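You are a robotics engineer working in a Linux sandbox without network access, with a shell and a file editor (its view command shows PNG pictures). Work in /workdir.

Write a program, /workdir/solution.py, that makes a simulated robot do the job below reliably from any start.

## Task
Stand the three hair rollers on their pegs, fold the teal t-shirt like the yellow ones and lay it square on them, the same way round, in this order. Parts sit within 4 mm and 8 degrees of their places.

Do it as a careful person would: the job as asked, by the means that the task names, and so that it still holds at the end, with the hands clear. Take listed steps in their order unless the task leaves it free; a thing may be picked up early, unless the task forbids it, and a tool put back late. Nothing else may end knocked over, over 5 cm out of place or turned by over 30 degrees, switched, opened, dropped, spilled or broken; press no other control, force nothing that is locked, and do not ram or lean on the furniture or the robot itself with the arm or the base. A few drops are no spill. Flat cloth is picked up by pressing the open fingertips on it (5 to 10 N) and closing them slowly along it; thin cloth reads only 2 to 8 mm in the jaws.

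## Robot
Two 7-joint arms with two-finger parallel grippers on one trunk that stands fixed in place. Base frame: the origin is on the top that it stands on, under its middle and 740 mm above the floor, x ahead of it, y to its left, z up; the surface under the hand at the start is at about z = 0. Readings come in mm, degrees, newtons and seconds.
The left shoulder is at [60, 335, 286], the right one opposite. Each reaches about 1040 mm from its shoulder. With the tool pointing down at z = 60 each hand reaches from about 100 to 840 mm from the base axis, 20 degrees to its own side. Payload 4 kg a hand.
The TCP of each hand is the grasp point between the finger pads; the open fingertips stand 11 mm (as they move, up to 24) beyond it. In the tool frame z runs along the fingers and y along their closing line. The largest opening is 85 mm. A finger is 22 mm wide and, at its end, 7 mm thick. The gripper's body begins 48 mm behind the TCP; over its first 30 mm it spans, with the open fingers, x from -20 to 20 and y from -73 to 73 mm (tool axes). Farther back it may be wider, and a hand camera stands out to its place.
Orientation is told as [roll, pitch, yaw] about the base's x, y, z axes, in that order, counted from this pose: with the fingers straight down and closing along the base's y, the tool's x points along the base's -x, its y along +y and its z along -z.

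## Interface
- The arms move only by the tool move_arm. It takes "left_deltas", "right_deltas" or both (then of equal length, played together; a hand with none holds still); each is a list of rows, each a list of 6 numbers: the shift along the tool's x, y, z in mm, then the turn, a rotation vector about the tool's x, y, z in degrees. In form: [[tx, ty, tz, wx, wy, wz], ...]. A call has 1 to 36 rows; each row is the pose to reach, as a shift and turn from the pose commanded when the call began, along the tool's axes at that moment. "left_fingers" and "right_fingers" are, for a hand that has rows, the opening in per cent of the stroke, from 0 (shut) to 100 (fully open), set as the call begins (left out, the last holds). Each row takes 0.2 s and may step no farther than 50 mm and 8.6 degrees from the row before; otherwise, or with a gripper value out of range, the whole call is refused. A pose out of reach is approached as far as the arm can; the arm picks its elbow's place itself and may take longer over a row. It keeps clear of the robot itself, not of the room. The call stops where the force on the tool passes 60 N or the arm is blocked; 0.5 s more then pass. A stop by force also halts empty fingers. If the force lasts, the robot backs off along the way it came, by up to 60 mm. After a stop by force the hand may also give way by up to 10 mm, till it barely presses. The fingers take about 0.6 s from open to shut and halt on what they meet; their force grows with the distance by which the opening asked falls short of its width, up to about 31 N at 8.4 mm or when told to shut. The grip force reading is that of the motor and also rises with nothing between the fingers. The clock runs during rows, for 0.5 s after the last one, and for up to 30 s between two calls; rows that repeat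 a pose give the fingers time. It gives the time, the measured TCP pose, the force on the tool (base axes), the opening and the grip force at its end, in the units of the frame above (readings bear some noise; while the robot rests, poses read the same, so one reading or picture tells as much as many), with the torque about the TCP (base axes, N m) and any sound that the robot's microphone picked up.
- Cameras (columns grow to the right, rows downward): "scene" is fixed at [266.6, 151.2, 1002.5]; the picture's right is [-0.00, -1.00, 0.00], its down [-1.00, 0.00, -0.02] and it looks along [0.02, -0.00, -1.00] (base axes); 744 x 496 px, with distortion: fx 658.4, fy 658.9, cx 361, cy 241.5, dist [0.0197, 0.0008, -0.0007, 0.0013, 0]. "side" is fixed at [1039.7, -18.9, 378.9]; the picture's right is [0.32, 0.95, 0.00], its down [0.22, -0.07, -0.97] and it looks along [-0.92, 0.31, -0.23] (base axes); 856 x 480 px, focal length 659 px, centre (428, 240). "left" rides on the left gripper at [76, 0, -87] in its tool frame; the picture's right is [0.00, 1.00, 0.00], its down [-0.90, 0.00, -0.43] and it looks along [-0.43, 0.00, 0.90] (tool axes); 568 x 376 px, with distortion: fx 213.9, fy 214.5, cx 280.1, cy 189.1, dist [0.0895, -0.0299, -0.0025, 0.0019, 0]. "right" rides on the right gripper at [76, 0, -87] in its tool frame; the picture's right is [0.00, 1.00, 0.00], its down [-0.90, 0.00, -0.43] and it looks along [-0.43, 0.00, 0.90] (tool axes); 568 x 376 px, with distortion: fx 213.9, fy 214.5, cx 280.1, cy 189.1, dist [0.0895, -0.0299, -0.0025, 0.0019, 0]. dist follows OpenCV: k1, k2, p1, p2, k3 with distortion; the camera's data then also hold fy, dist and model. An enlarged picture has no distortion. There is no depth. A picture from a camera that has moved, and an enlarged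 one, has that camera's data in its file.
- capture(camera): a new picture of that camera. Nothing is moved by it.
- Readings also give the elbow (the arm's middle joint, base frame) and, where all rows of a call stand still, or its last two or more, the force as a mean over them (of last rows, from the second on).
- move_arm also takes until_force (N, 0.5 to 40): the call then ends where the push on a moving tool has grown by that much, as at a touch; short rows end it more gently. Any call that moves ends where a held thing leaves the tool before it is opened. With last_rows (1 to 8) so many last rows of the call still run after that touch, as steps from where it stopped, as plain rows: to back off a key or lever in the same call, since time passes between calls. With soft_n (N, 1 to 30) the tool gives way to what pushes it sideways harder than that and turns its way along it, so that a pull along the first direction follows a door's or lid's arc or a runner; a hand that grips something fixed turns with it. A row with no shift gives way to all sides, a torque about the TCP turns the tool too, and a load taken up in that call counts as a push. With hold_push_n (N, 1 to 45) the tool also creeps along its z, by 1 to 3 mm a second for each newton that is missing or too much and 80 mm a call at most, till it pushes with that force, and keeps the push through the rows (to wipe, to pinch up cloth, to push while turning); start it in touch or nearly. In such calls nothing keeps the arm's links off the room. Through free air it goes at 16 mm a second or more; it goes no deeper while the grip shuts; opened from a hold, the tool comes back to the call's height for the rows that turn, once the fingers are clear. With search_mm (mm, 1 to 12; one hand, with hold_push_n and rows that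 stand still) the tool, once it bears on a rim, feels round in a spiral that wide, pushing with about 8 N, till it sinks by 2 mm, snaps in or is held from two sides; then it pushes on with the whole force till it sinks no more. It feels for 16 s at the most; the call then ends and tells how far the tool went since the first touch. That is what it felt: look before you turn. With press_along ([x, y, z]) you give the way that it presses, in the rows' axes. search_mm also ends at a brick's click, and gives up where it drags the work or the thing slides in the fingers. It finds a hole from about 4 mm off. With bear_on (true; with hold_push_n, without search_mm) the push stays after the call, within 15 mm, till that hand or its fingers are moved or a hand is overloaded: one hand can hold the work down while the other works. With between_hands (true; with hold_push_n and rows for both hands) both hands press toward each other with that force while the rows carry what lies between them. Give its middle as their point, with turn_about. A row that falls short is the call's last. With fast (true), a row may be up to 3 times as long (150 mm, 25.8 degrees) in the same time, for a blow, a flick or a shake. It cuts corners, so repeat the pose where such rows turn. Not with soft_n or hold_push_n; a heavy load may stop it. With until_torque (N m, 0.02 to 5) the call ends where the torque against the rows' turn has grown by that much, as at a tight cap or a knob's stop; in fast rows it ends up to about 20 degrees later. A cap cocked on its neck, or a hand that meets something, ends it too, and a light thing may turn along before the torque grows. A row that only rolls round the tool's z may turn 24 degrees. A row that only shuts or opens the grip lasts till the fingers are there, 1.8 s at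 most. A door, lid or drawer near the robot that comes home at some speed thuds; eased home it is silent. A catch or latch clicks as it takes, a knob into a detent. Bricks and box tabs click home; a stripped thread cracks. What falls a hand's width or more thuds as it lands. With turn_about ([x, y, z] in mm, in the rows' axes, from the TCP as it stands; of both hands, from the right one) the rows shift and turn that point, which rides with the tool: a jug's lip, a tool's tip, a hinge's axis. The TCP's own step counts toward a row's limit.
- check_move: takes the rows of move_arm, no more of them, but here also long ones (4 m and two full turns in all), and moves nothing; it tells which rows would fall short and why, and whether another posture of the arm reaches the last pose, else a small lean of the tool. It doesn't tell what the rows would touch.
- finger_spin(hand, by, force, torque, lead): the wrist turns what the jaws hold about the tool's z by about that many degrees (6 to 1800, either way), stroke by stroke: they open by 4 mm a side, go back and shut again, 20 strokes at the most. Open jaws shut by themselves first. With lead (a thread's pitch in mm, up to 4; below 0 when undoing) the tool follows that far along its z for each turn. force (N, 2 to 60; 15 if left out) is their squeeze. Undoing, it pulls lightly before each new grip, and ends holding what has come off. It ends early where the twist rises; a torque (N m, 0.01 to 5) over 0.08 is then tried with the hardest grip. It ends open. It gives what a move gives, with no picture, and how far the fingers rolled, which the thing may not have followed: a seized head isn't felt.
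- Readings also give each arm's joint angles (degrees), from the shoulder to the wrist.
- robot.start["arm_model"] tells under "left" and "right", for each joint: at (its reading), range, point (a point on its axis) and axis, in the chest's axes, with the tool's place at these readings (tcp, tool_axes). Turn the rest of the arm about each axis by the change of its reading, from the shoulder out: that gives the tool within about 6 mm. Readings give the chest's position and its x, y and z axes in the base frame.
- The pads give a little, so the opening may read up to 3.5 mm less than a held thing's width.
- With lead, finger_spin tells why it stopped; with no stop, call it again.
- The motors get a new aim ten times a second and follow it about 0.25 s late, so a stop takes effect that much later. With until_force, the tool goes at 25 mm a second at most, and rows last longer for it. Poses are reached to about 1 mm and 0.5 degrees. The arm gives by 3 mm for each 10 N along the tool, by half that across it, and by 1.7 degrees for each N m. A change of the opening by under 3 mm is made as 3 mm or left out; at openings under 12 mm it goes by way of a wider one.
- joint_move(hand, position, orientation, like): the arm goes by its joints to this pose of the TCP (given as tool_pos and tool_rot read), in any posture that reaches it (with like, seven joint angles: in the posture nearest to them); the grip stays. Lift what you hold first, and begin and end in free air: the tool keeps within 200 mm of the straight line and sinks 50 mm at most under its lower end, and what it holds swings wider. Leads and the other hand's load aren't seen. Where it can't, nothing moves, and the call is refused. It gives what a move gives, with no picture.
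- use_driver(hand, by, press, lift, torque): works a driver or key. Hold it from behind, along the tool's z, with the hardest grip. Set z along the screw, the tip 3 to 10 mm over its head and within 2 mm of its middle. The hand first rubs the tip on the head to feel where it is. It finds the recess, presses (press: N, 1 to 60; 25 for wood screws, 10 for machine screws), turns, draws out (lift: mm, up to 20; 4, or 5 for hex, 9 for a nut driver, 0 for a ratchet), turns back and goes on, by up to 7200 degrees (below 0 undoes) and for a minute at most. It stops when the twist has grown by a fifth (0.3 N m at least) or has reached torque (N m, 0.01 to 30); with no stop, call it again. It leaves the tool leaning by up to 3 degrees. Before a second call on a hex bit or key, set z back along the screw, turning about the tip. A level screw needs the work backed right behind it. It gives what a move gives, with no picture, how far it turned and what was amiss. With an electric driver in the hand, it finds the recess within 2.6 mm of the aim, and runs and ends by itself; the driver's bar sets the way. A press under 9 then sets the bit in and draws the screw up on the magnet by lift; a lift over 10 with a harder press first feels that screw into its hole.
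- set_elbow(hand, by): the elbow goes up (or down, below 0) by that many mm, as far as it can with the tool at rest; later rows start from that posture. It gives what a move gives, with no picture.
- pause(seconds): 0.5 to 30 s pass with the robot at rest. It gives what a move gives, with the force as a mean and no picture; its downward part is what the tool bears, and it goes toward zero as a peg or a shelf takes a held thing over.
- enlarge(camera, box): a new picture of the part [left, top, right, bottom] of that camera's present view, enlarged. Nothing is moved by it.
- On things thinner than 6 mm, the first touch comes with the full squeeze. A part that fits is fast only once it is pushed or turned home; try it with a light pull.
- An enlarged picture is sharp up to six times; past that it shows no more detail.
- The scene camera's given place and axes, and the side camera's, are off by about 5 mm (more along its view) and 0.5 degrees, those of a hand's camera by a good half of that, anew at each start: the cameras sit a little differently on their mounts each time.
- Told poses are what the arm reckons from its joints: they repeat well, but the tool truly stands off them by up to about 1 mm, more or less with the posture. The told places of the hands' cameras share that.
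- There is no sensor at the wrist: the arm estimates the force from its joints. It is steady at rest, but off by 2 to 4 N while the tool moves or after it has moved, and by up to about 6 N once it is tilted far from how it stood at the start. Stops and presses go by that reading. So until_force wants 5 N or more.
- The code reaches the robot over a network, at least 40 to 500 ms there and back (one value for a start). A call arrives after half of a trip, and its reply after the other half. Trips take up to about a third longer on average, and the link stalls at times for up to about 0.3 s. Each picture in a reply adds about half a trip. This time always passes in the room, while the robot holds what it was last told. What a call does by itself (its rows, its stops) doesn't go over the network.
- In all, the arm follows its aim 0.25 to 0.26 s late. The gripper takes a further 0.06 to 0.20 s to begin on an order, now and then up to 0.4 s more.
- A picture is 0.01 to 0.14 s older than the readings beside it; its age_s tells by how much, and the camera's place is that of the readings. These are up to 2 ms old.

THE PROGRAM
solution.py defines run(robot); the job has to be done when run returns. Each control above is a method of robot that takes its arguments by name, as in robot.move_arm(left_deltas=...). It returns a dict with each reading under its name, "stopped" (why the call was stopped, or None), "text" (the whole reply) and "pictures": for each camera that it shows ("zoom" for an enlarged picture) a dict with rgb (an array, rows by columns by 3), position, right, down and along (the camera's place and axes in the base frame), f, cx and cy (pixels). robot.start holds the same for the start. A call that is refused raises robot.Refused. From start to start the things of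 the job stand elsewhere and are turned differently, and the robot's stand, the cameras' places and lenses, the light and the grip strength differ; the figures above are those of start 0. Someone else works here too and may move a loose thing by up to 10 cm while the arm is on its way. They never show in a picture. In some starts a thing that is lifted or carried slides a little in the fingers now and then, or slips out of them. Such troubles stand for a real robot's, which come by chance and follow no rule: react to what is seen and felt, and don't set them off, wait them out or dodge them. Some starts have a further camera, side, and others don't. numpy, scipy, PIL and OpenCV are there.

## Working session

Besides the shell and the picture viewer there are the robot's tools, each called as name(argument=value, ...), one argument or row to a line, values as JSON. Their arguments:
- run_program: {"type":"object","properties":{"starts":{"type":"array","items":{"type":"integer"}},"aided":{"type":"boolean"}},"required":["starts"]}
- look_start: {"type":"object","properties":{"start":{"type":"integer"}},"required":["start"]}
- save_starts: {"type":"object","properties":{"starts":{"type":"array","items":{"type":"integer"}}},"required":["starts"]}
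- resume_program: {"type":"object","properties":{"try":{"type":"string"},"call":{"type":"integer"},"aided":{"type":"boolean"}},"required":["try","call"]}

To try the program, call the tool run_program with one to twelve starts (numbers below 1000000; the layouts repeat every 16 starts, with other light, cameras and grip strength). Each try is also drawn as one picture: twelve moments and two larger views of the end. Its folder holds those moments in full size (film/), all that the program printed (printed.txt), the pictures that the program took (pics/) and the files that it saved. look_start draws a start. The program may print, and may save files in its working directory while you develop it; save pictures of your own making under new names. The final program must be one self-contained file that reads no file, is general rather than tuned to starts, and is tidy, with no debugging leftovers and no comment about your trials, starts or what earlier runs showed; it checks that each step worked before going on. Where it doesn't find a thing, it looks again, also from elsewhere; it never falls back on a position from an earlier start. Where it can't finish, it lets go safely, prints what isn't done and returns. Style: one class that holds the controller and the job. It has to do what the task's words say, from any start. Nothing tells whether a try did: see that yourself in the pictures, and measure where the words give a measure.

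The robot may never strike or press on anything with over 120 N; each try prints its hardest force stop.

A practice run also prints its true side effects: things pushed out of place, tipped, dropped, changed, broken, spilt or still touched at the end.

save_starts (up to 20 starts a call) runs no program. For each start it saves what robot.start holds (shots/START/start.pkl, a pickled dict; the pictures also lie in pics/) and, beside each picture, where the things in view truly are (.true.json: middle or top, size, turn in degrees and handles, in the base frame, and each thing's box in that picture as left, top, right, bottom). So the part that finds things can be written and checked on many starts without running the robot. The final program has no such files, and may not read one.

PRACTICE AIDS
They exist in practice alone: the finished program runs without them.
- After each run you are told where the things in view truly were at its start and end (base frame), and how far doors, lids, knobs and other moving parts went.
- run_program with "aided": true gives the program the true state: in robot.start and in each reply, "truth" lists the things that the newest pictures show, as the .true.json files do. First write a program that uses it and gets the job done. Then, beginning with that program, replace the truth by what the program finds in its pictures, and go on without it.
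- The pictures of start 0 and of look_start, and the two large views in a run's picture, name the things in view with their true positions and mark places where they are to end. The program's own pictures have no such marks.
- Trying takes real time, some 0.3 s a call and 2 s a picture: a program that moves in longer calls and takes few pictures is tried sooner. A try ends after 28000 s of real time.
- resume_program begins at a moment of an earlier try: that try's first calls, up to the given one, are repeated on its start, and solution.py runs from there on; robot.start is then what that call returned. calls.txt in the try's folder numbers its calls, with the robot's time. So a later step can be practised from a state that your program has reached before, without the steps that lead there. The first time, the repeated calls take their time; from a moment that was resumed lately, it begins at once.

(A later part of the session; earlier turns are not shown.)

run_program(
  starts=[152,168,81,83,93,94,80,84,87,90,92,82],
  aided=true,
)

```text
start 152: the program ran to its end; ended at 562 s after 271 calls; force stops 0; side effects: none; picture: runs/028_start152/film.png
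truly, at the start (base frame, mm): roller stand middle [241.0, -158.0, 39.0], turned -86.0 degrees; hair roller middle [115.0, -131.0, 39.0], turned -86.0 degrees; hair roller middle [87.0, -204.0, 39.0], turned -86.0 degrees; hair roller middle [40.0, -148.0, 39.0], turned -86.0 degrees; teal t-shirt middle [174.0, 143.0, 36.0], its own corners (two of the hem, then the upper outer ends) [[247.0, 139.0, 3.0], [162.0, 122.0, 20.0], [158.0, 244.0, 1.0], [228.0, 66.0, 1.0]], the middle of its top edge [81.0, 191.0, 3.0], 17% lying open; roller board middle [169.0, -162.0, 4.0], turned -86.0 degrees
truly, at the end (base frame, mm): roller stand middle [242.0, -157.0, 39.0], turned -86.0 degrees; hair roller middle [189.0, -161.0, 59.0], turned -108.0 degrees; hair roller middle [243.0, -157.0, 59.0], turned -71.0 degrees; hair roller middle [296.0, -155.0, 59.0], turned -145.0 degrees; teal t-shirt middle [229.0, 561.0, 68.0], its own corners (two of the hem, then the upper outer ends) [[294.0, 652.0, 39.0], [238.0, 518.0, 51.0], [311.0, 590.0, 11.0], [297.0, 684.0, 3.0]], the middle of its top edge [326.0, 547.0, 36.0], 22% lying open; roller board middle [170.0, -162.0, 4.0], turned -86.0 degrees; folded yellow t-shirt middle [187.0, 540.0, 39.0], turned -73.0 degrees

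start 168: the program ran to its end; ended at 451 s after 232 calls; force stops 0; side effects: none; picture: runs/028_start168/film.png
truly, at the start (base frame, mm): roller stand middle [241.0, -158.0, 39.0], turned -86.0 degrees; hair roller middle [115.0, -131.0, 39.0], turned -86.0 degrees; hair roller middle [87.0, -204.0, 39.0], turned -86.0 degrees; hair roller middle [40.0, -148.0, 39.0], turned -86.0 degrees; teal t-shirt middle [174.0, 143.0, 36.0], its own corners (two of the hem, then the upper outer ends) [[247.0, 139.0, 3.0], [162.0, 122.0, 20.0], [158.0, 244.0, 1.0], [228.0, 66.0, 1.0]], the middle of its top edge [81.0, 191.0, 3.0], 17% lying open; roller board middle [169.0, -162.0, 4.0], turned -86.0 degrees
truly, at the end (base frame, mm): roller stand middle [242.0, -158.0, 39.0], turned -86.0 degrees; hair roller middle [189.0, -162.0, 59.0], turned -98.0 degrees; hair roller middle [243.0, -158.0, 59.0], turned -70.0 degrees; hair roller middle [296.0, -155.0, 59.0], turned -145.0 degrees; teal t-shirt middle [215.0, 549.0, 71.0], its own corners (two of the hem, then the upper outer ends) [[242.0, 589.0, 60.0], [238.0, 513.0, 51.0], [327.0, 476.0, 27.0], [300.0, 623.0, 42.0]], the middle of its top edge [310.0, 562.0, 52.0], 24% lying open; roller board middle [170.0, -162.0, 4.0], turned -86.0 degrees; folded yellow t-shirt middle [187.0, 540.0, 39.0], turned -73.0 degrees

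start 81: the program ran to its end; ended at 462 s after 229 calls; force stops 0; side effects: wrap tee is still touched; picture: runs/028_start81/film.png
truly, at the start (base frame, mm): roller stand middle [256.0, 392.0, 39.0], turned 95.0 degrees; hair roller middle [383.0, 367.0, 39.0], turned 95.0 degrees; hair roller middle [410.0, 441.0, 39.0], turned 95.0 degrees; hair roller middle [458.0, 387.0, 39.0], turned 95.0 degrees; teal t-shirt middle [318.0, 93.0, 36.0], its own corners (two of the hem, then the upper outer ends) [[391.0, 89.0, 3.0], [306.0, 72.0, 20.0], [303.0, 194.0, 1.0], [372.0, 16.0, 1.0]], the middle of its top edge [225.0, 141.0, 3.0], 16% lying open; folded yellow t-shirt middle [334.0, -246.0, 39.0], turned 99.0 degrees; roller board middle [328.0, 398.0, 4.0], turned 95.0 degrees; folded yellow t-shirt middle [322.0, -259.0, 18.0], turned 97.0 degrees; linen board middle [329.0, -250.0, 4.0], turned 98.0 degrees
truly, at the end (base frame, mm): roller stand middle [256.0, 392.0, 39.0], turned 95.0 degrees; hair roller middle [203.0, 388.0, 59.0], turned 131.0 degrees; hair roller middle [257.0, 393.0, 59.0], turned 96.0 degrees; hair roller middle [311.0, 396.0, 59.0], turned 101.0 degrees; teal t-shirt middle [376.0, 11.0, 298.0], its own corners (two of the hem, then the upper outer ends) [[637.0, 30.0, 356.0], [621.0, 47.0, 174.0], [270.0, 24.0, 83.0], [263.0, -20.0, 258.0]], the middle of its top edge [156.0, -20.0, 330.0], 12% lying open
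dev limit

start 83: the program ran to its end; ended at 455 s after 216 calls; force stops 0; side effects: none; picture: runs/028_start83/film.png
truly, at the start (base frame, mm): roller stand middle [297.0, 423.0, 39.0], turned 93.0 degrees; hair roller middle [423.0, 396.0, 39.0], turned 93.0 degrees; hair roller middle [452.0, 468.0, 39.0], turned 93.0 degrees; hair roller middle [498.0, 413.0, 39.0], turned 93.0 degrees; teal t-shirt middle [309.0, 119.0, 35.0], its own corners (two of the hem, then the upper outer ends) [[284.0, 179.0, 1.0], [331.0, 128.0, 1.0], [297.0, 13.0, 2.0], [269.0, 94.0, 1.0]], the middle of its top edge [288.0, 104.0, 78.0], 17% lying open; roller board middle [369.0, 427.0, 4.0], turned 93.0 degrees; folded yellow t-shirt middle [337.0, -259.0, 39.0], turned 79.0 degrees; folded yellow t-shirt middle [327.0, -255.0, 18.0], turned 76.0 degrees; linen board middle [331.0, -260.0, 4.0], turned 78.0 degrees
truly, at the end (base frame, mm): roller stand middle [293.0, 419.0, 39.0], turned 92.0 degrees; hair roller middle [240.0, 417.0, 59.0], turned 139.0 degrees; hair roller middle [293.0, 419.0, 59.0], turned 94.0 degrees; hair roller middle [347.0, 420.0, 59.0], turned 96.0 degrees; teal t-shirt middle [296.0, -261.0, 71.0], its own corners (two of the hem, then the upper outer ends) [[230.0, -332.0, 51.0], [276.0, -237.0, 56.0], [214.0, -250.0, 29.0], [197.0, -249.0, 27.0]], the middle of its top edge [207.0, -232.0, 54.0], 21% lying open; folded yellow t-shirt middle [337.0, -259.0, 39.0], turned 79.0 degrees; folded yellow t-shirt middle [327.0, -255.0, 18.0], turned 76.0 degrees; linen board middle [331.0, -260.0, 4.0], turned 78.0 degrees; roller board middle [365.0, 424.0, 4.0], turned 93.0 degrees

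start 93: the program ran to its end; ended at 295 s after 167 calls; force stops 0; side effects: none; picture: runs/028_start93/film.png
truly, at the start (base frame, mm): roller stand middle [292.0, 404.0, 39.0], turned 101.0 degrees; hair roller middle [420.0, 393.0, 39.0], turned 101.0 degrees; hair roller middle [439.0, 469.0, 39.0], turned 101.0 degrees; hair roller middle [493.0, 421.0, 39.0], turned 101.0 degrees; teal t-shirt middle [326.0, 107.0, 36.0], its own corners (two of the hem, then the upper outer ends) [[253.0, 111.0, 3.0], [338.0, 128.0, 20.0], [342.0, 6.0, 1.0], [272.0, 184.0, 1.0]], the middle of its top edge [419.0, 59.0, 3.0], 17% lying open; roller board middle [363.0, 418.0, 4.0], turned 101.0 degrees; folded yellow t-shirt middle [329.0, -271.0, 39.0], turned 118.0 degrees; folded yellow t-shirt middle [322.0, -279.0, 18.0], turned 116.0 degrees; linen board middle [325.0, -276.0, 4.0], turned 117.0 degrees
truly, at the end (base frame, mm): roller stand middle [292.0, 404.0, 39.0], turned 101.0 degrees; hair roller middle [238.0, 394.0, 59.0], turned 131.0 degrees; hair roller middle [292.0, 404.0, 59.0], turned 95.0 degrees; hair roller middle [344.0, 414.0, 59.0], turned 98.0 degrees; teal t-shirt middle [309.0, -288.0, 71.0], its own corners (two of the hem, then the upper outer ends) [[277.0, -293.0, 51.0], [256.0, -253.0, 56.0], [203.0, -311.0, 44.0], [227.0, -371.0, 48.0]], the middle of its top edge [206.0, -296.0, 68.0], 23% lying open; folded yellow t-shirt middle [329.0, -271.0, 39.0], turned 118.0 degrees; folded yellow t-shirt middle [322.0, -279.0, 18.0], turned 116.0 degrees; linen board middle [325.0, -276.0, 4.0], turned 117.0 degrees; roller board middle [363.0, 418.0, 4.0], turned 101.0 degrees

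start 94: the program ran to its end; ended at 460 s after 225 calls; force stops 1, the hardest at 60 N; side effects: wrap tee is still touched; picture: runs/028_start94/film.png
truly, at the start (base frame, mm): roller stand middle [236.0, 394.0, 39.0], turned 94.0 degrees; hair roller middle [362.0, 368.0, 39.0], turned 94.0 degrees; hair roller middle [390.0, 441.0, 39.0], turned 94.0 degrees; hair roller middle [437.0, 386.0, 39.0], turned 94.0 degrees; teal t-shirt middle [326.0, 107.0, 36.0], its own corners (two of the hem, then the upper outer ends) [[253.0, 111.0, 3.0], [338.0, 128.0, 20.0], [342.0, 6.0, 1.0], [272.0, 184.0, 1.0]], the middle of its top edge [419.0, 59.0, 3.0], 17% lying open; roller board middle [308.0, 399.0, 4.0], turned 94.0 degrees; folded yellow t-shirt middle [330.0, -197.0, 39.0], turned 110.0 degrees; folded yellow t-shirt middle [321.0, -209.0, 18.0], turned 107.0 degrees; linen board middle [325.0, -201.0, 4.0], turned 108.0 degrees
truly, at the end (base frame, mm): roller stand middle [236.0, 394.0, 39.0], turned 94.0 degrees; hair roller middle [183.0, 389.0, 59.0], turned 133.0 degrees; hair roller middle [290.0, 398.0, 59.0], turned 92.0 degrees; hair roller middle [236.0, 393.0, 59.0], turned 105.0 degrees; teal t-shirt middle [328.0, 98.0, 8.0], its own corners (two of the hem, then the upper outer ends) [[570.0, 109.0, -10.0], [559.0, 146.0, -20.0], [249.0, 11.0, 3.0], [186.0, 147.0, 7.0]], the middle of its top edge [113.0, 73.0, 2.0], 44% lying open; folded yellow t-shirt middle [330.0, -196.0, 39.0], turned 110.0 degrees; folded yellow t-shirt middle [321.0, -208.0, 18.0], turned 107.0 degrees; linen board middle [326.0, -201.0, 4.0], turned 108.0 degrees; roller board middle [308.0, 399.0, 4.0], turned 94.0 degrees
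dev limit

start 80: the program ran to its end; ended at 330 s after 164 calls; force stops 0; side effects: none; picture: runs/028_start80/film.png
truly, at the start (base frame, mm): roller stand middle [284.0, 369.0, 39.0], turned 103.0 degrees; hair roller middle [413.0, 363.0, 39.0], turned 103.0 degrees; hair roller middle [429.0, 440.0, 39.0], turned 103.0 degrees; hair roller middle [484.0, 393.0, 39.0], turned 103.0 degrees; teal t-shirt middle [335.0, 81.0, 35.0], its own corners (two of the hem, then the upper outer ends) [[360.0, 21.0, 1.0], [313.0, 72.0, 1.0], [347.0, 187.0, 2.0], [375.0, 105.0, 1.0]], the middle of its top edge [356.0, 96.0, 78.0], 17% lying open; roller board middle [354.0, 386.0, 4.0], turned 103.0 degrees; folded yellow t-shirt middle [375.0, -175.0, 39.0], turned 73.0 degrees; folded yellow t-shirt middle [365.0, -175.0, 18.0], turned 70.0 degrees; linen board middle [369.0, -176.0, 4.0], turned 72.0 degrees
truly, at the end (base frame, mm): roller stand middle [284.0, 369.0, 39.0], turned 103.0 degrees; hair roller middle [230.0, 356.0, 59.0], turned 118.0 degrees; hair roller middle [283.0, 369.0, 59.0], turned 96.0 degrees; hair roller middle [337.0, 382.0, 59.0], turned 105.0 degrees; teal t-shirt middle [376.0, -177.0, 65.0], its own corners (two of the hem, then the upper outer ends) [[243.0, -193.0, 49.0], [303.0, -126.0, 62.0], [327.0, -196.0, 57.0], [337.0, -114.0, 81.0]], the middle of its top edge [269.0, -131.0, 51.0], 26% lying open; folded yellow t-shirt middle [375.0, -175.0, 39.0], turned 73.0 degrees; folded yellow t-shirt middle [365.0, -175.0, 18.0], turned 70.0 degrees; linen board middle [369.0, -176.0, 4.0], turned 72.0 degrees; roller board middle [354.0, 386.0, 4.0], turned 103.0 degrees

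start 84: the program ran to its end; ended at 312 s after 161 calls; force stops 0; side effects: none; picture: runs/028_start84/film.png
truly, at the start (base frame, mm): roller stand middle [258.0, 442.0, 39.0], turned 93.0 degrees; hair roller middle [383.0, 413.0, 39.0], turned 93.0 degrees; hair roller middle [413.0, 486.0, 39.0], turned 93.0 degrees; hair roller middle [458.0, 430.0, 39.0], turned 93.0 degrees; teal t-shirt middle [335.0, 81.0, 35.0], its own corners (two of the hem, then the upper outer ends) [[360.0, 21.0, 1.0], [313.0, 72.0, 1.0], [347.0, 187.0, 2.0], [375.0, 105.0, 1.0]], the middle of its top edge [356.0, 96.0, 78.0], 17% lying open; roller board middle [330.0, 446.0, 4.0], turned 93.0 degrees; folded yellow t-shirt middle [370.0, -210.0, 39.0], turned 107.0 degrees; folded yellow t-shirt middle [361.0, -223.0, 18.0], turned 105.0 degrees
truly, at the end (base frame, mm): roller stand middle [258.0, 442.0, 39.0], turned 93.0 degrees; hair roller middle [204.0, 440.0, 59.0], turned 94.0 degrees; hair roller middle [259.0, 443.0, 59.0], turned 99.0 degrees; hair roller middle [311.0, 445.0, 59.0], turned 103.0 degrees; teal t-shirt middle [369.0, -208.0, 64.0], its own corners (two of the hem, then the upper outer ends) [[270.0, -257.0, 56.0], [291.0, -170.0, 60.0], [281.0, -217.0, 64.0], [311.0, -185.0, 79.0]], the middle of its top edge [261.0, -259.0, 49.0], 28% lying open; folded yellow t-shirt middle [370.0, -210.0, 39.0], turned 107.0 degrees; folded yellow t-shirt middle [361.0, -223.0, 18.0], turned 104.0 degrees; linen board middle [366.0, -214.0, 4.0], turned 106.0 degrees; roller board middle [330.0, 446.0, 4.0], turned 93.0 degrees

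start 87: the program ran to its end; ended at 290 s after 160 calls; force stops 0; side effects: none; picture: runs/028_start87/film.png
truly, at the start (base frame, mm): roller stand middle [276.0, 382.0, 39.0], turned 98.0 degrees; hair roller middle [404.0, 364.0, 39.0], turned 98.0 degrees; hair roller middle [427.0, 439.0, 39.0], turned 98.0 degrees; hair roller middle [477.0, 388.0, 39.0], turned 98.0 degrees; teal t-shirt middle [326.0, 107.0, 36.0], its own corners (two of the hem, then the upper outer ends) [[253.0, 111.0, 3.0], [338.0, 128.0, 20.0], [342.0, 6.0, 1.0], [272.0, 184.0, 1.0]], the middle of its top edge [419.0, 59.0, 3.0], 17% lying open; roller board middle [348.0, 392.0, 4.0], turned 98.0 degrees; folded yellow t-shirt middle [377.0, -179.0, 39.0], turned 108.0 degrees; folded yellow t-shirt middle [367.0, -192.0, 18.0], turned 105.0 degrees; linen board middle [372.0, -183.0, 4.0], turned 106.0 degrees
truly, at the end (base frame, mm): roller stand middle [276.0, 382.0, 39.0], turned 98.0 degrees; hair roller middle [223.0, 374.0, 59.0], turned 129.0 degrees; hair roller middle [276.0, 381.0, 59.0], turned 95.0 degrees; hair roller middle [330.0, 390.0, 59.0], turned 102.0 degrees; teal t-shirt middle [380.0, -175.0, 64.0], its own corners (two of the hem, then the upper outer ends) [[287.0, -254.0, 51.0], [290.0, -150.0, 64.0], [344.0, -166.0, 58.0], [311.0, -142.0, 77.0]], the middle of its top edge [261.0, -215.0, 49.0], 27% lying open; folded yellow t-shirt middle [377.0, -179.0, 39.0], turned 108.0 degrees; folded yellow t-shirt middle [367.0, -192.0, 18.0], turned 105.0 degrees; linen board middle [372.0, -183.0, 4.0], turned 106.0 degrees; roller board middle [348.0, 392.0, 4.0], turned 98.0 degrees

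start 90: the program ran to its end; ended at 472 s after 212 calls; force stops 0; side effects: none; picture: runs/028_start90/film.png
truly, at the start (base frame, mm): roller stand middle [295.0, 416.0, 39.0], turned 97.0 degrees; hair roller middle [422.0, 395.0, 39.0], turned 97.0 degrees; hair roller middle [447.0, 470.0, 39.0], turned 97.0 degrees; hair roller middle [496.0, 417.0, 39.0], turned 97.0 degrees; teal t-shirt middle [335.0, 81.0, 35.0], its own corners (two of the hem, then the upper outer ends) [[360.0, 21.0, 1.0], [313.0, 72.0, 1.0], [347.0, 187.0, 2.0], [375.0, 105.0, 1.0]], the middle of its top edge [356.0, 96.0, 78.0], 17% lying open; roller board middle [367.0, 424.0, 4.0], turned 97.0 degrees; folded yellow t-shirt middle [379.0, -227.0, 39.0], turned 81.0 degrees; folded yellow t-shirt middle [369.0, -222.0, 18.0], turned 78.0 degrees; linen board middle [373.0, -228.0, 4.0], turned 80.0 degrees
truly, at the end (base frame, mm): roller stand middle [295.0, 416.0, 39.0], turned 97.0 degrees; hair roller middle [241.0, 410.0, 59.0], turned 139.0 degrees; hair roller middle [295.0, 416.0, 59.0], turned 97.0 degrees; hair roller middle [350.0, 422.0, 59.0], turned 103.0 degrees; teal t-shirt middle [229.0, 130.0, 10.0], its own corners (two of the hem, then the upper outer ends) [[513.0, 277.0, 8.0], [237.0, 91.0, 19.0], [87.0, -37.0, 6.0], [165.0, 111.0, 16.0]], the middle of its top edge [100.0, 18.0, 9.0], 36% lying open; folded yellow t-shirt middle [379.0, -227.0, 39.0], turned 81.0 degrees; folded yellow t-shirt middle [369.0, -222.0, 18.0], turned 78.0 degrees; linen board middle [373.0, -228.0, 4.0], turned 80.0 degrees
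dev limit

start 92: the program ran to its end; ended at 361 s after 182 calls; force stops 0; side effects: none; picture: runs/028_start92/film.png
truly, at the start (base frame, mm): roller stand middle [234.0, 408.0, 39.0], turned 110.0 degrees; hair roller middle [363.0, 417.0, 39.0], turned 110.0 degrees; hair roller middle [370.0, 495.0, 39.0], turned 110.0 degrees; hair roller middle [430.0, 455.0, 39.0], turned 110.0 degrees; teal t-shirt middle [309.0, 119.0, 35.0], its own corners (two of the hem, then the upper outer ends) [[284.0, 179.0, 1.0], [331.0, 128.0, 1.0], [297.0, 13.0, 2.0], [269.0, 94.0, 1.0]], the middle of its top edge [288.0, 104.0, 78.0], 17% lying open; roller board middle [302.0, 432.0, 4.0], turned 110.0 degrees; folded yellow t-shirt middle [313.0, -204.0, 39.0], turned 99.0 degrees; folded yellow t-shirt middle [301.0, -216.0, 18.0], turned 96.0 degrees; linen board middle [308.0, -208.0, 4.0], turned 98.0 degrees
truly, at the end (base frame, mm): roller stand middle [235.0, 408.0, 39.0], turned 110.0 degrees; hair roller middle [184.0, 390.0, 59.0], turned 139.0 degrees; hair roller middle [235.0, 409.0, 59.0], turned 105.0 degrees; hair roller middle [286.0, 427.0, 59.0], turned 114.0 degrees; teal t-shirt middle [308.0, -202.0, 63.0], its own corners (two of the hem, then the upper outer ends) [[208.0, -267.0, 54.0], [227.0, -158.0, 62.0], [227.0, -224.0, 61.0], [237.0, -181.0, 69.0]], the middle of its top edge [191.0, -227.0, 42.0], 29% lying open; folded yellow t-shirt middle [313.0, -204.0, 39.0], turned 99.0 degrees; folded yellow t-shirt middle [301.0, -216.0, 18.0], turned 96.0 degrees; linen board middle [308.0, -208.0, 4.0], turned 98.0 degrees; roller board middle [302.0, 432.0, 4.0], turned 110.0 degrees

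start 82: the program ran to its end; ended at 491 s after 233 calls; force stops 0; side effects: none; picture: runs/028_start82/film.png
truly, at the start (base frame, mm): roller stand middle [238.0, 374.0, 39.0], turned 110.0 degrees; hair roller middle [366.0, 383.0, 39.0], turned 110.0 degrees; hair roller middle [373.0, 461.0, 39.0], turned 110.0 degrees; hair roller middle [433.0, 421.0, 39.0], turned 110.0 degrees; teal t-shirt middle [318.0, 93.0, 36.0], its own corners (two of the hem, then the upper outer ends) [[391.0, 89.0, 3.0], [306.0, 72.0, 20.0], [303.0, 194.0, 1.0], [372.0, 16.0, 1.0]], the middle of its top edge [225.0, 141.0, 3.0], 16% lying open; roller board middle [305.0, 398.0, 4.0], turned 110.0 degrees; folded yellow t-shirt middle [380.0, -248.0, 39.0], turned 102.0 degrees
truly, at the end (base frame, mm): roller stand middle [237.0, 370.0, 39.0], turned 111.0 degrees; hair roller middle [186.0, 350.0, 59.0], turned 122.0 degrees; hair roller middle [237.0, 370.0, 59.0], turned 100.0 degrees; hair roller middle [287.0, 390.0, 59.0], turned 111.0 degrees; teal t-shirt middle [383.0, -250.0, 65.0], its own corners (two of the hem, then the upper outer ends) [[277.0, -323.0, 48.0], [303.0, -210.0, 60.0], [304.0, -250.0, 65.0], [325.0, -231.0, 74.0]], the middle of its top edge [264.0, -290.0, 48.0], 29% lying open; folded yellow t-shirt middle [380.0, -248.0, 39.0], turned 102.0 degrees; folded yellow t-shirt middle [370.0, -261.0, 18.0], turned 100.0 degrees; linen board middle [376.0, -252.0, 4.0], turned 101.0 degrees; roller board middle [302.0, 395.0, 4.0], turned 110.0 degrees
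```

```bash
cd /workdir; python3 dev/brief.py 028; python3 dev/final.py 028; wc -l dev/*.py solution.py
```

```text
s80(L0) reset|reset|ROLLERS 97.1|560|l=hem1(34)r=slv1(23)|v5 tr 3.7/10.8|422|v6 1.9/2.2/435|0.5B0|407|v7 2.9/1.5/443|5.6F-2|426|2.2F-0|v8 STRIP w178 l462 cr6 off3 fr2.2|final misfit 13.79 out 7.84 fr 4.25|TRUE True |END t=310|reset|reset
s81(L1) reset|ROLLERS 79.9|482|l=hem1(85)r=slv1(23)|554|l=hem1(33)r=slv1(102)|v6 tr 5.7/10.6|422|549|l=neck(55)r=hem1(29)|v9 tr 9.3/6.9|560|l=slv2(37)r=hem2(36)|v11 tr 10.9/4.2|560|l=hem1(25)r=slv1(18)|v13 tr 3.1/11.2|422|v14 4.3/2.2/439|1.8B0|413|v15 2.5/2.8/445|4.0F-0|424|FAILED dev limit t=462
s82(L2) reset|reset|ROLLERS 123.5|492|l=hem1(163)r=slv1(20)|560|l=slv2(28)r=slv1(19)|v7 tr 4.0/12.1|354|517|l=hem1(34)r=slv1(28)|v10 tr 5.5/9.3|335|v11 3.6/2.2/412|-0.1B6|400|v12 2.3/1.7/449|5.6F-3|432|4.1F-3|v13 STRIP w183 l466 cr6 off4 fr4.1|final misfit 10.5 out 8.22 fr 4.46|TRUE True |END t=472|reset|reset
s83(L3) reset|reset|ROLLERS 139.6|527|l=slv2(25)r=slv1(27)|v4 tr 10.8/4.4|560|l=slv2(41)r=hem2(20)|v6 tr 11.5/2.7|560|l=hem1(27)r=slv1(27)|v8 tr 3.6/10.9|422|v9 2.7/1.6/435|0.7B0|413|v10 2.4/1.5/449|5.7F-2|428|4.6F-2|v11 STRIP w180 l465 cr7 off4 fr4.6|final misfit 40.04 out 13.1 fr 0.39|TRUE False|END t=436|reset|reset
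s84(L4) reset|ROLLERS 86.9|560|l=hem1(32)r=slv1(28)|v4 tr 3.2/11.0|416|v5 3.7/1.6/436|0.8B5|412|v6 3.6/1.2/445|5.8F-3|437|3.9F-1|v7 STRIP w181 l462 cr5 off2 fr3.9|final misfit 8.99 out 6.83 fr 3.96|TRUE True |END t=292|reset|reset
s87(L7) reset|ROLLERS 76.3|560|l=hem1(37)r=slv1(26)|v4 tr 4.3/10.9|422|v5 2.1/2.5/441|1.1B-1|404|v6 2.7/1.6/445|5.3F-2|425|4.5F-2|v7 STRIP w181 l467 cr5 off0 fr4.5|final misfit 12.17 out 10.09 fr 4.98|TRUE True |END t=270|reset|reset
s90(L10) reset|ROLLERS 89.9|496|l=hem1(22)r=slv1(22)|535|l=hem1(31)r=neck(70)|v7 tr 4.4/12.2|383|548|l=slv1(28)r=hem1(57)|v10 tr 6.4/12.2|407|560|l=hem1(24)r=slv1(21)|v13 tr 6.7/10.9|395|FAILED dev limit t=472
s92(L12) ROLLERS 81.3|reset|560|l=slv2(21)r=hem2(31)|v5 tr 11.2/3.6|560|l=hem1(30)r=slv1(24)|v7 tr 3.7/11.2|422|v8 2.8/1.1/430|0.7B-0|394|v9 3.9/1.5/444|5.0F-3|427|3.2F0|v10 STRIP w178 l455 cr4 off1 fr3.2|final misfit 14.65 out 7.52 fr 5.44|TRUE True |END t=341|reset|reset
s93(L13) reset|reset|ROLLERS 87.9|529|l=hem1(32)r=neck(130)|v4 tr 4.9/12.0|422|v5 4.5/2.6/454|1.2B1|418|v6 3.1/2.2/442|5.9F-2|430|3.5F-2|v7 STRIP w185 l466 cr7 off3 fr3.5|final misfit 23.98 out 13.7 fr 4.71|TRUE True |END t=278|reset|reset
s94(L14) reset|ROLLERS 79.1|542|l=hem1(33)r=neck(49)|v4 tr 7.0/12.1|STOP#91|LOST the hands did not get to the shirt t=157|536|l=slv2(30)r=slv1(14)|v7 tr 9.4/6.1|549|l=neck(63)r=hem2(28)|v9 tr 8.5/7.7|556|l=neck(65)r=hem2(28)|v11 tr 11.8/6.7|554|l=slv1(16)r=hem1(40)|v13 tr 11.8/3.4|548|l=hem2(28)r=slv2(55)|v15 tr 4.8/11.5|422|v16 1.6/1.4/437|5.0F-3|413|FAILED dev limit t=460
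s152(L8) reset|reset|STOP#56|ROLLERS 99.3|LOST the shirt is not in view t=139|527|l=slv2(92)r=hem2(39)|v6 tr 10.6/4.2|LOST the shirt is not in view t=241|LOST the shirt is not in view t=277|526|l=slv2(23)r=slv1(46)|v11 tr 10.4/6.0|538|l=slv1(27)r=hem1(29)|v13 tr 11.1/4.0|560|l=hem2(21)r=slv2(24)|v15 tr 4.5/11.0|422|reset|v16 2.4/1.3/451|5.1F2|418|reset|5.3F-1|v17 STRIP w181 l478 cr6 off4 fr5.3|final misfit 32.04 out 10.96 fr -0.03|TRUE False|END t=543|reset|reset
s168(L8) reset|reset|REACH#36|ROLLERS 113.6|LOST the shirt is not in view t=150|LOST the shirt hangs in a bunch t=186|560|l=slv2(84)r=hem2(33)|v7 tr 11.2/3.4|560|l=hem1(32)r=slv1(20)|v9 tr 5.8/11.0|422|v10 4.2/3.1/441|2.7B3|412|v11 2.7/1.1/452|5.6F-3|440|reset|5.2F-5|v12 STRIP w179 l469 cr8 off7 fr5.2|final misfit 21.06 out 8.93 fr 0.37|TRUE False|END t=432|reset|reset
80 u [-109.  -98.   89.   96.] v [-125. -111.  111.  119.] fill 0.90
82 u [-117. -109.   90.  106.] v [-130. -114.  111.  121.] fill 0.86
83 u [-106.  -90.   67.   77.] v [-160. -142.   89.  101.] fill 0.74
84 u [-106.  -98.  105.  117.] v [-124. -112.  108.  117.] fill 0.89
87 u [-102.  -92.   94.   99.] v [-125. -110.  112.  118.] fill 0.92
92 u [-112. -100.  107.  119.] v [-127. -113.  113.  120.] fill 0.87
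93 u [-122. -102.  103.  121.] v [-126. -116.  102.  116.] fill 0.66
    59 dev/base.py
    29 dev/brief.py
    23 dev/cam.py
   201 dev/cloth.py
   315 dev/core.py
    88 dev/devtools.py
    11 dev/elbow.py
    10 dev/ends.py
    27 dev/final.py
   310 dev/fold.py
     7 dev/joints.py
     9 dev/look.py
    20 dev/piles.py
   187 dev/rollers.py
    25 dev/sheet.py
    12 dev/sides.py
    19 dev/strips.py
    17 dev/t2.py
    15 dev/t3.py
    21 dev/t4.py
    37 dev/t_fit.py
    35 dev/x2.py
    16 dev/x3.py
    12 dev/x4.py
    24 dev/x5.py
    12 dev/x6.py
    18 dev/x7.py
    19 dev/x8.py
    19 dev/x9.py
    49 dev/x_unfold.py
    20 dev/zooms.py
  1120 solution.py
  2786 totalTraceback (most recent call last):
  File "/workdir/dev/final.py", line 15, in <module>
    p=pickle.load(open(d,'rb')); fr=pile_of(int(s))
                                    ~~~~~~~^^^^^^^^
  File "/workdir/dev/final.py", line 10, in pile_of
    return np.array([*best['centre'][:2],best['yaw']-90])
                      ~~~~^^^^^^^^^^
TypeError: 'NoneType' object is not subscriptable
```

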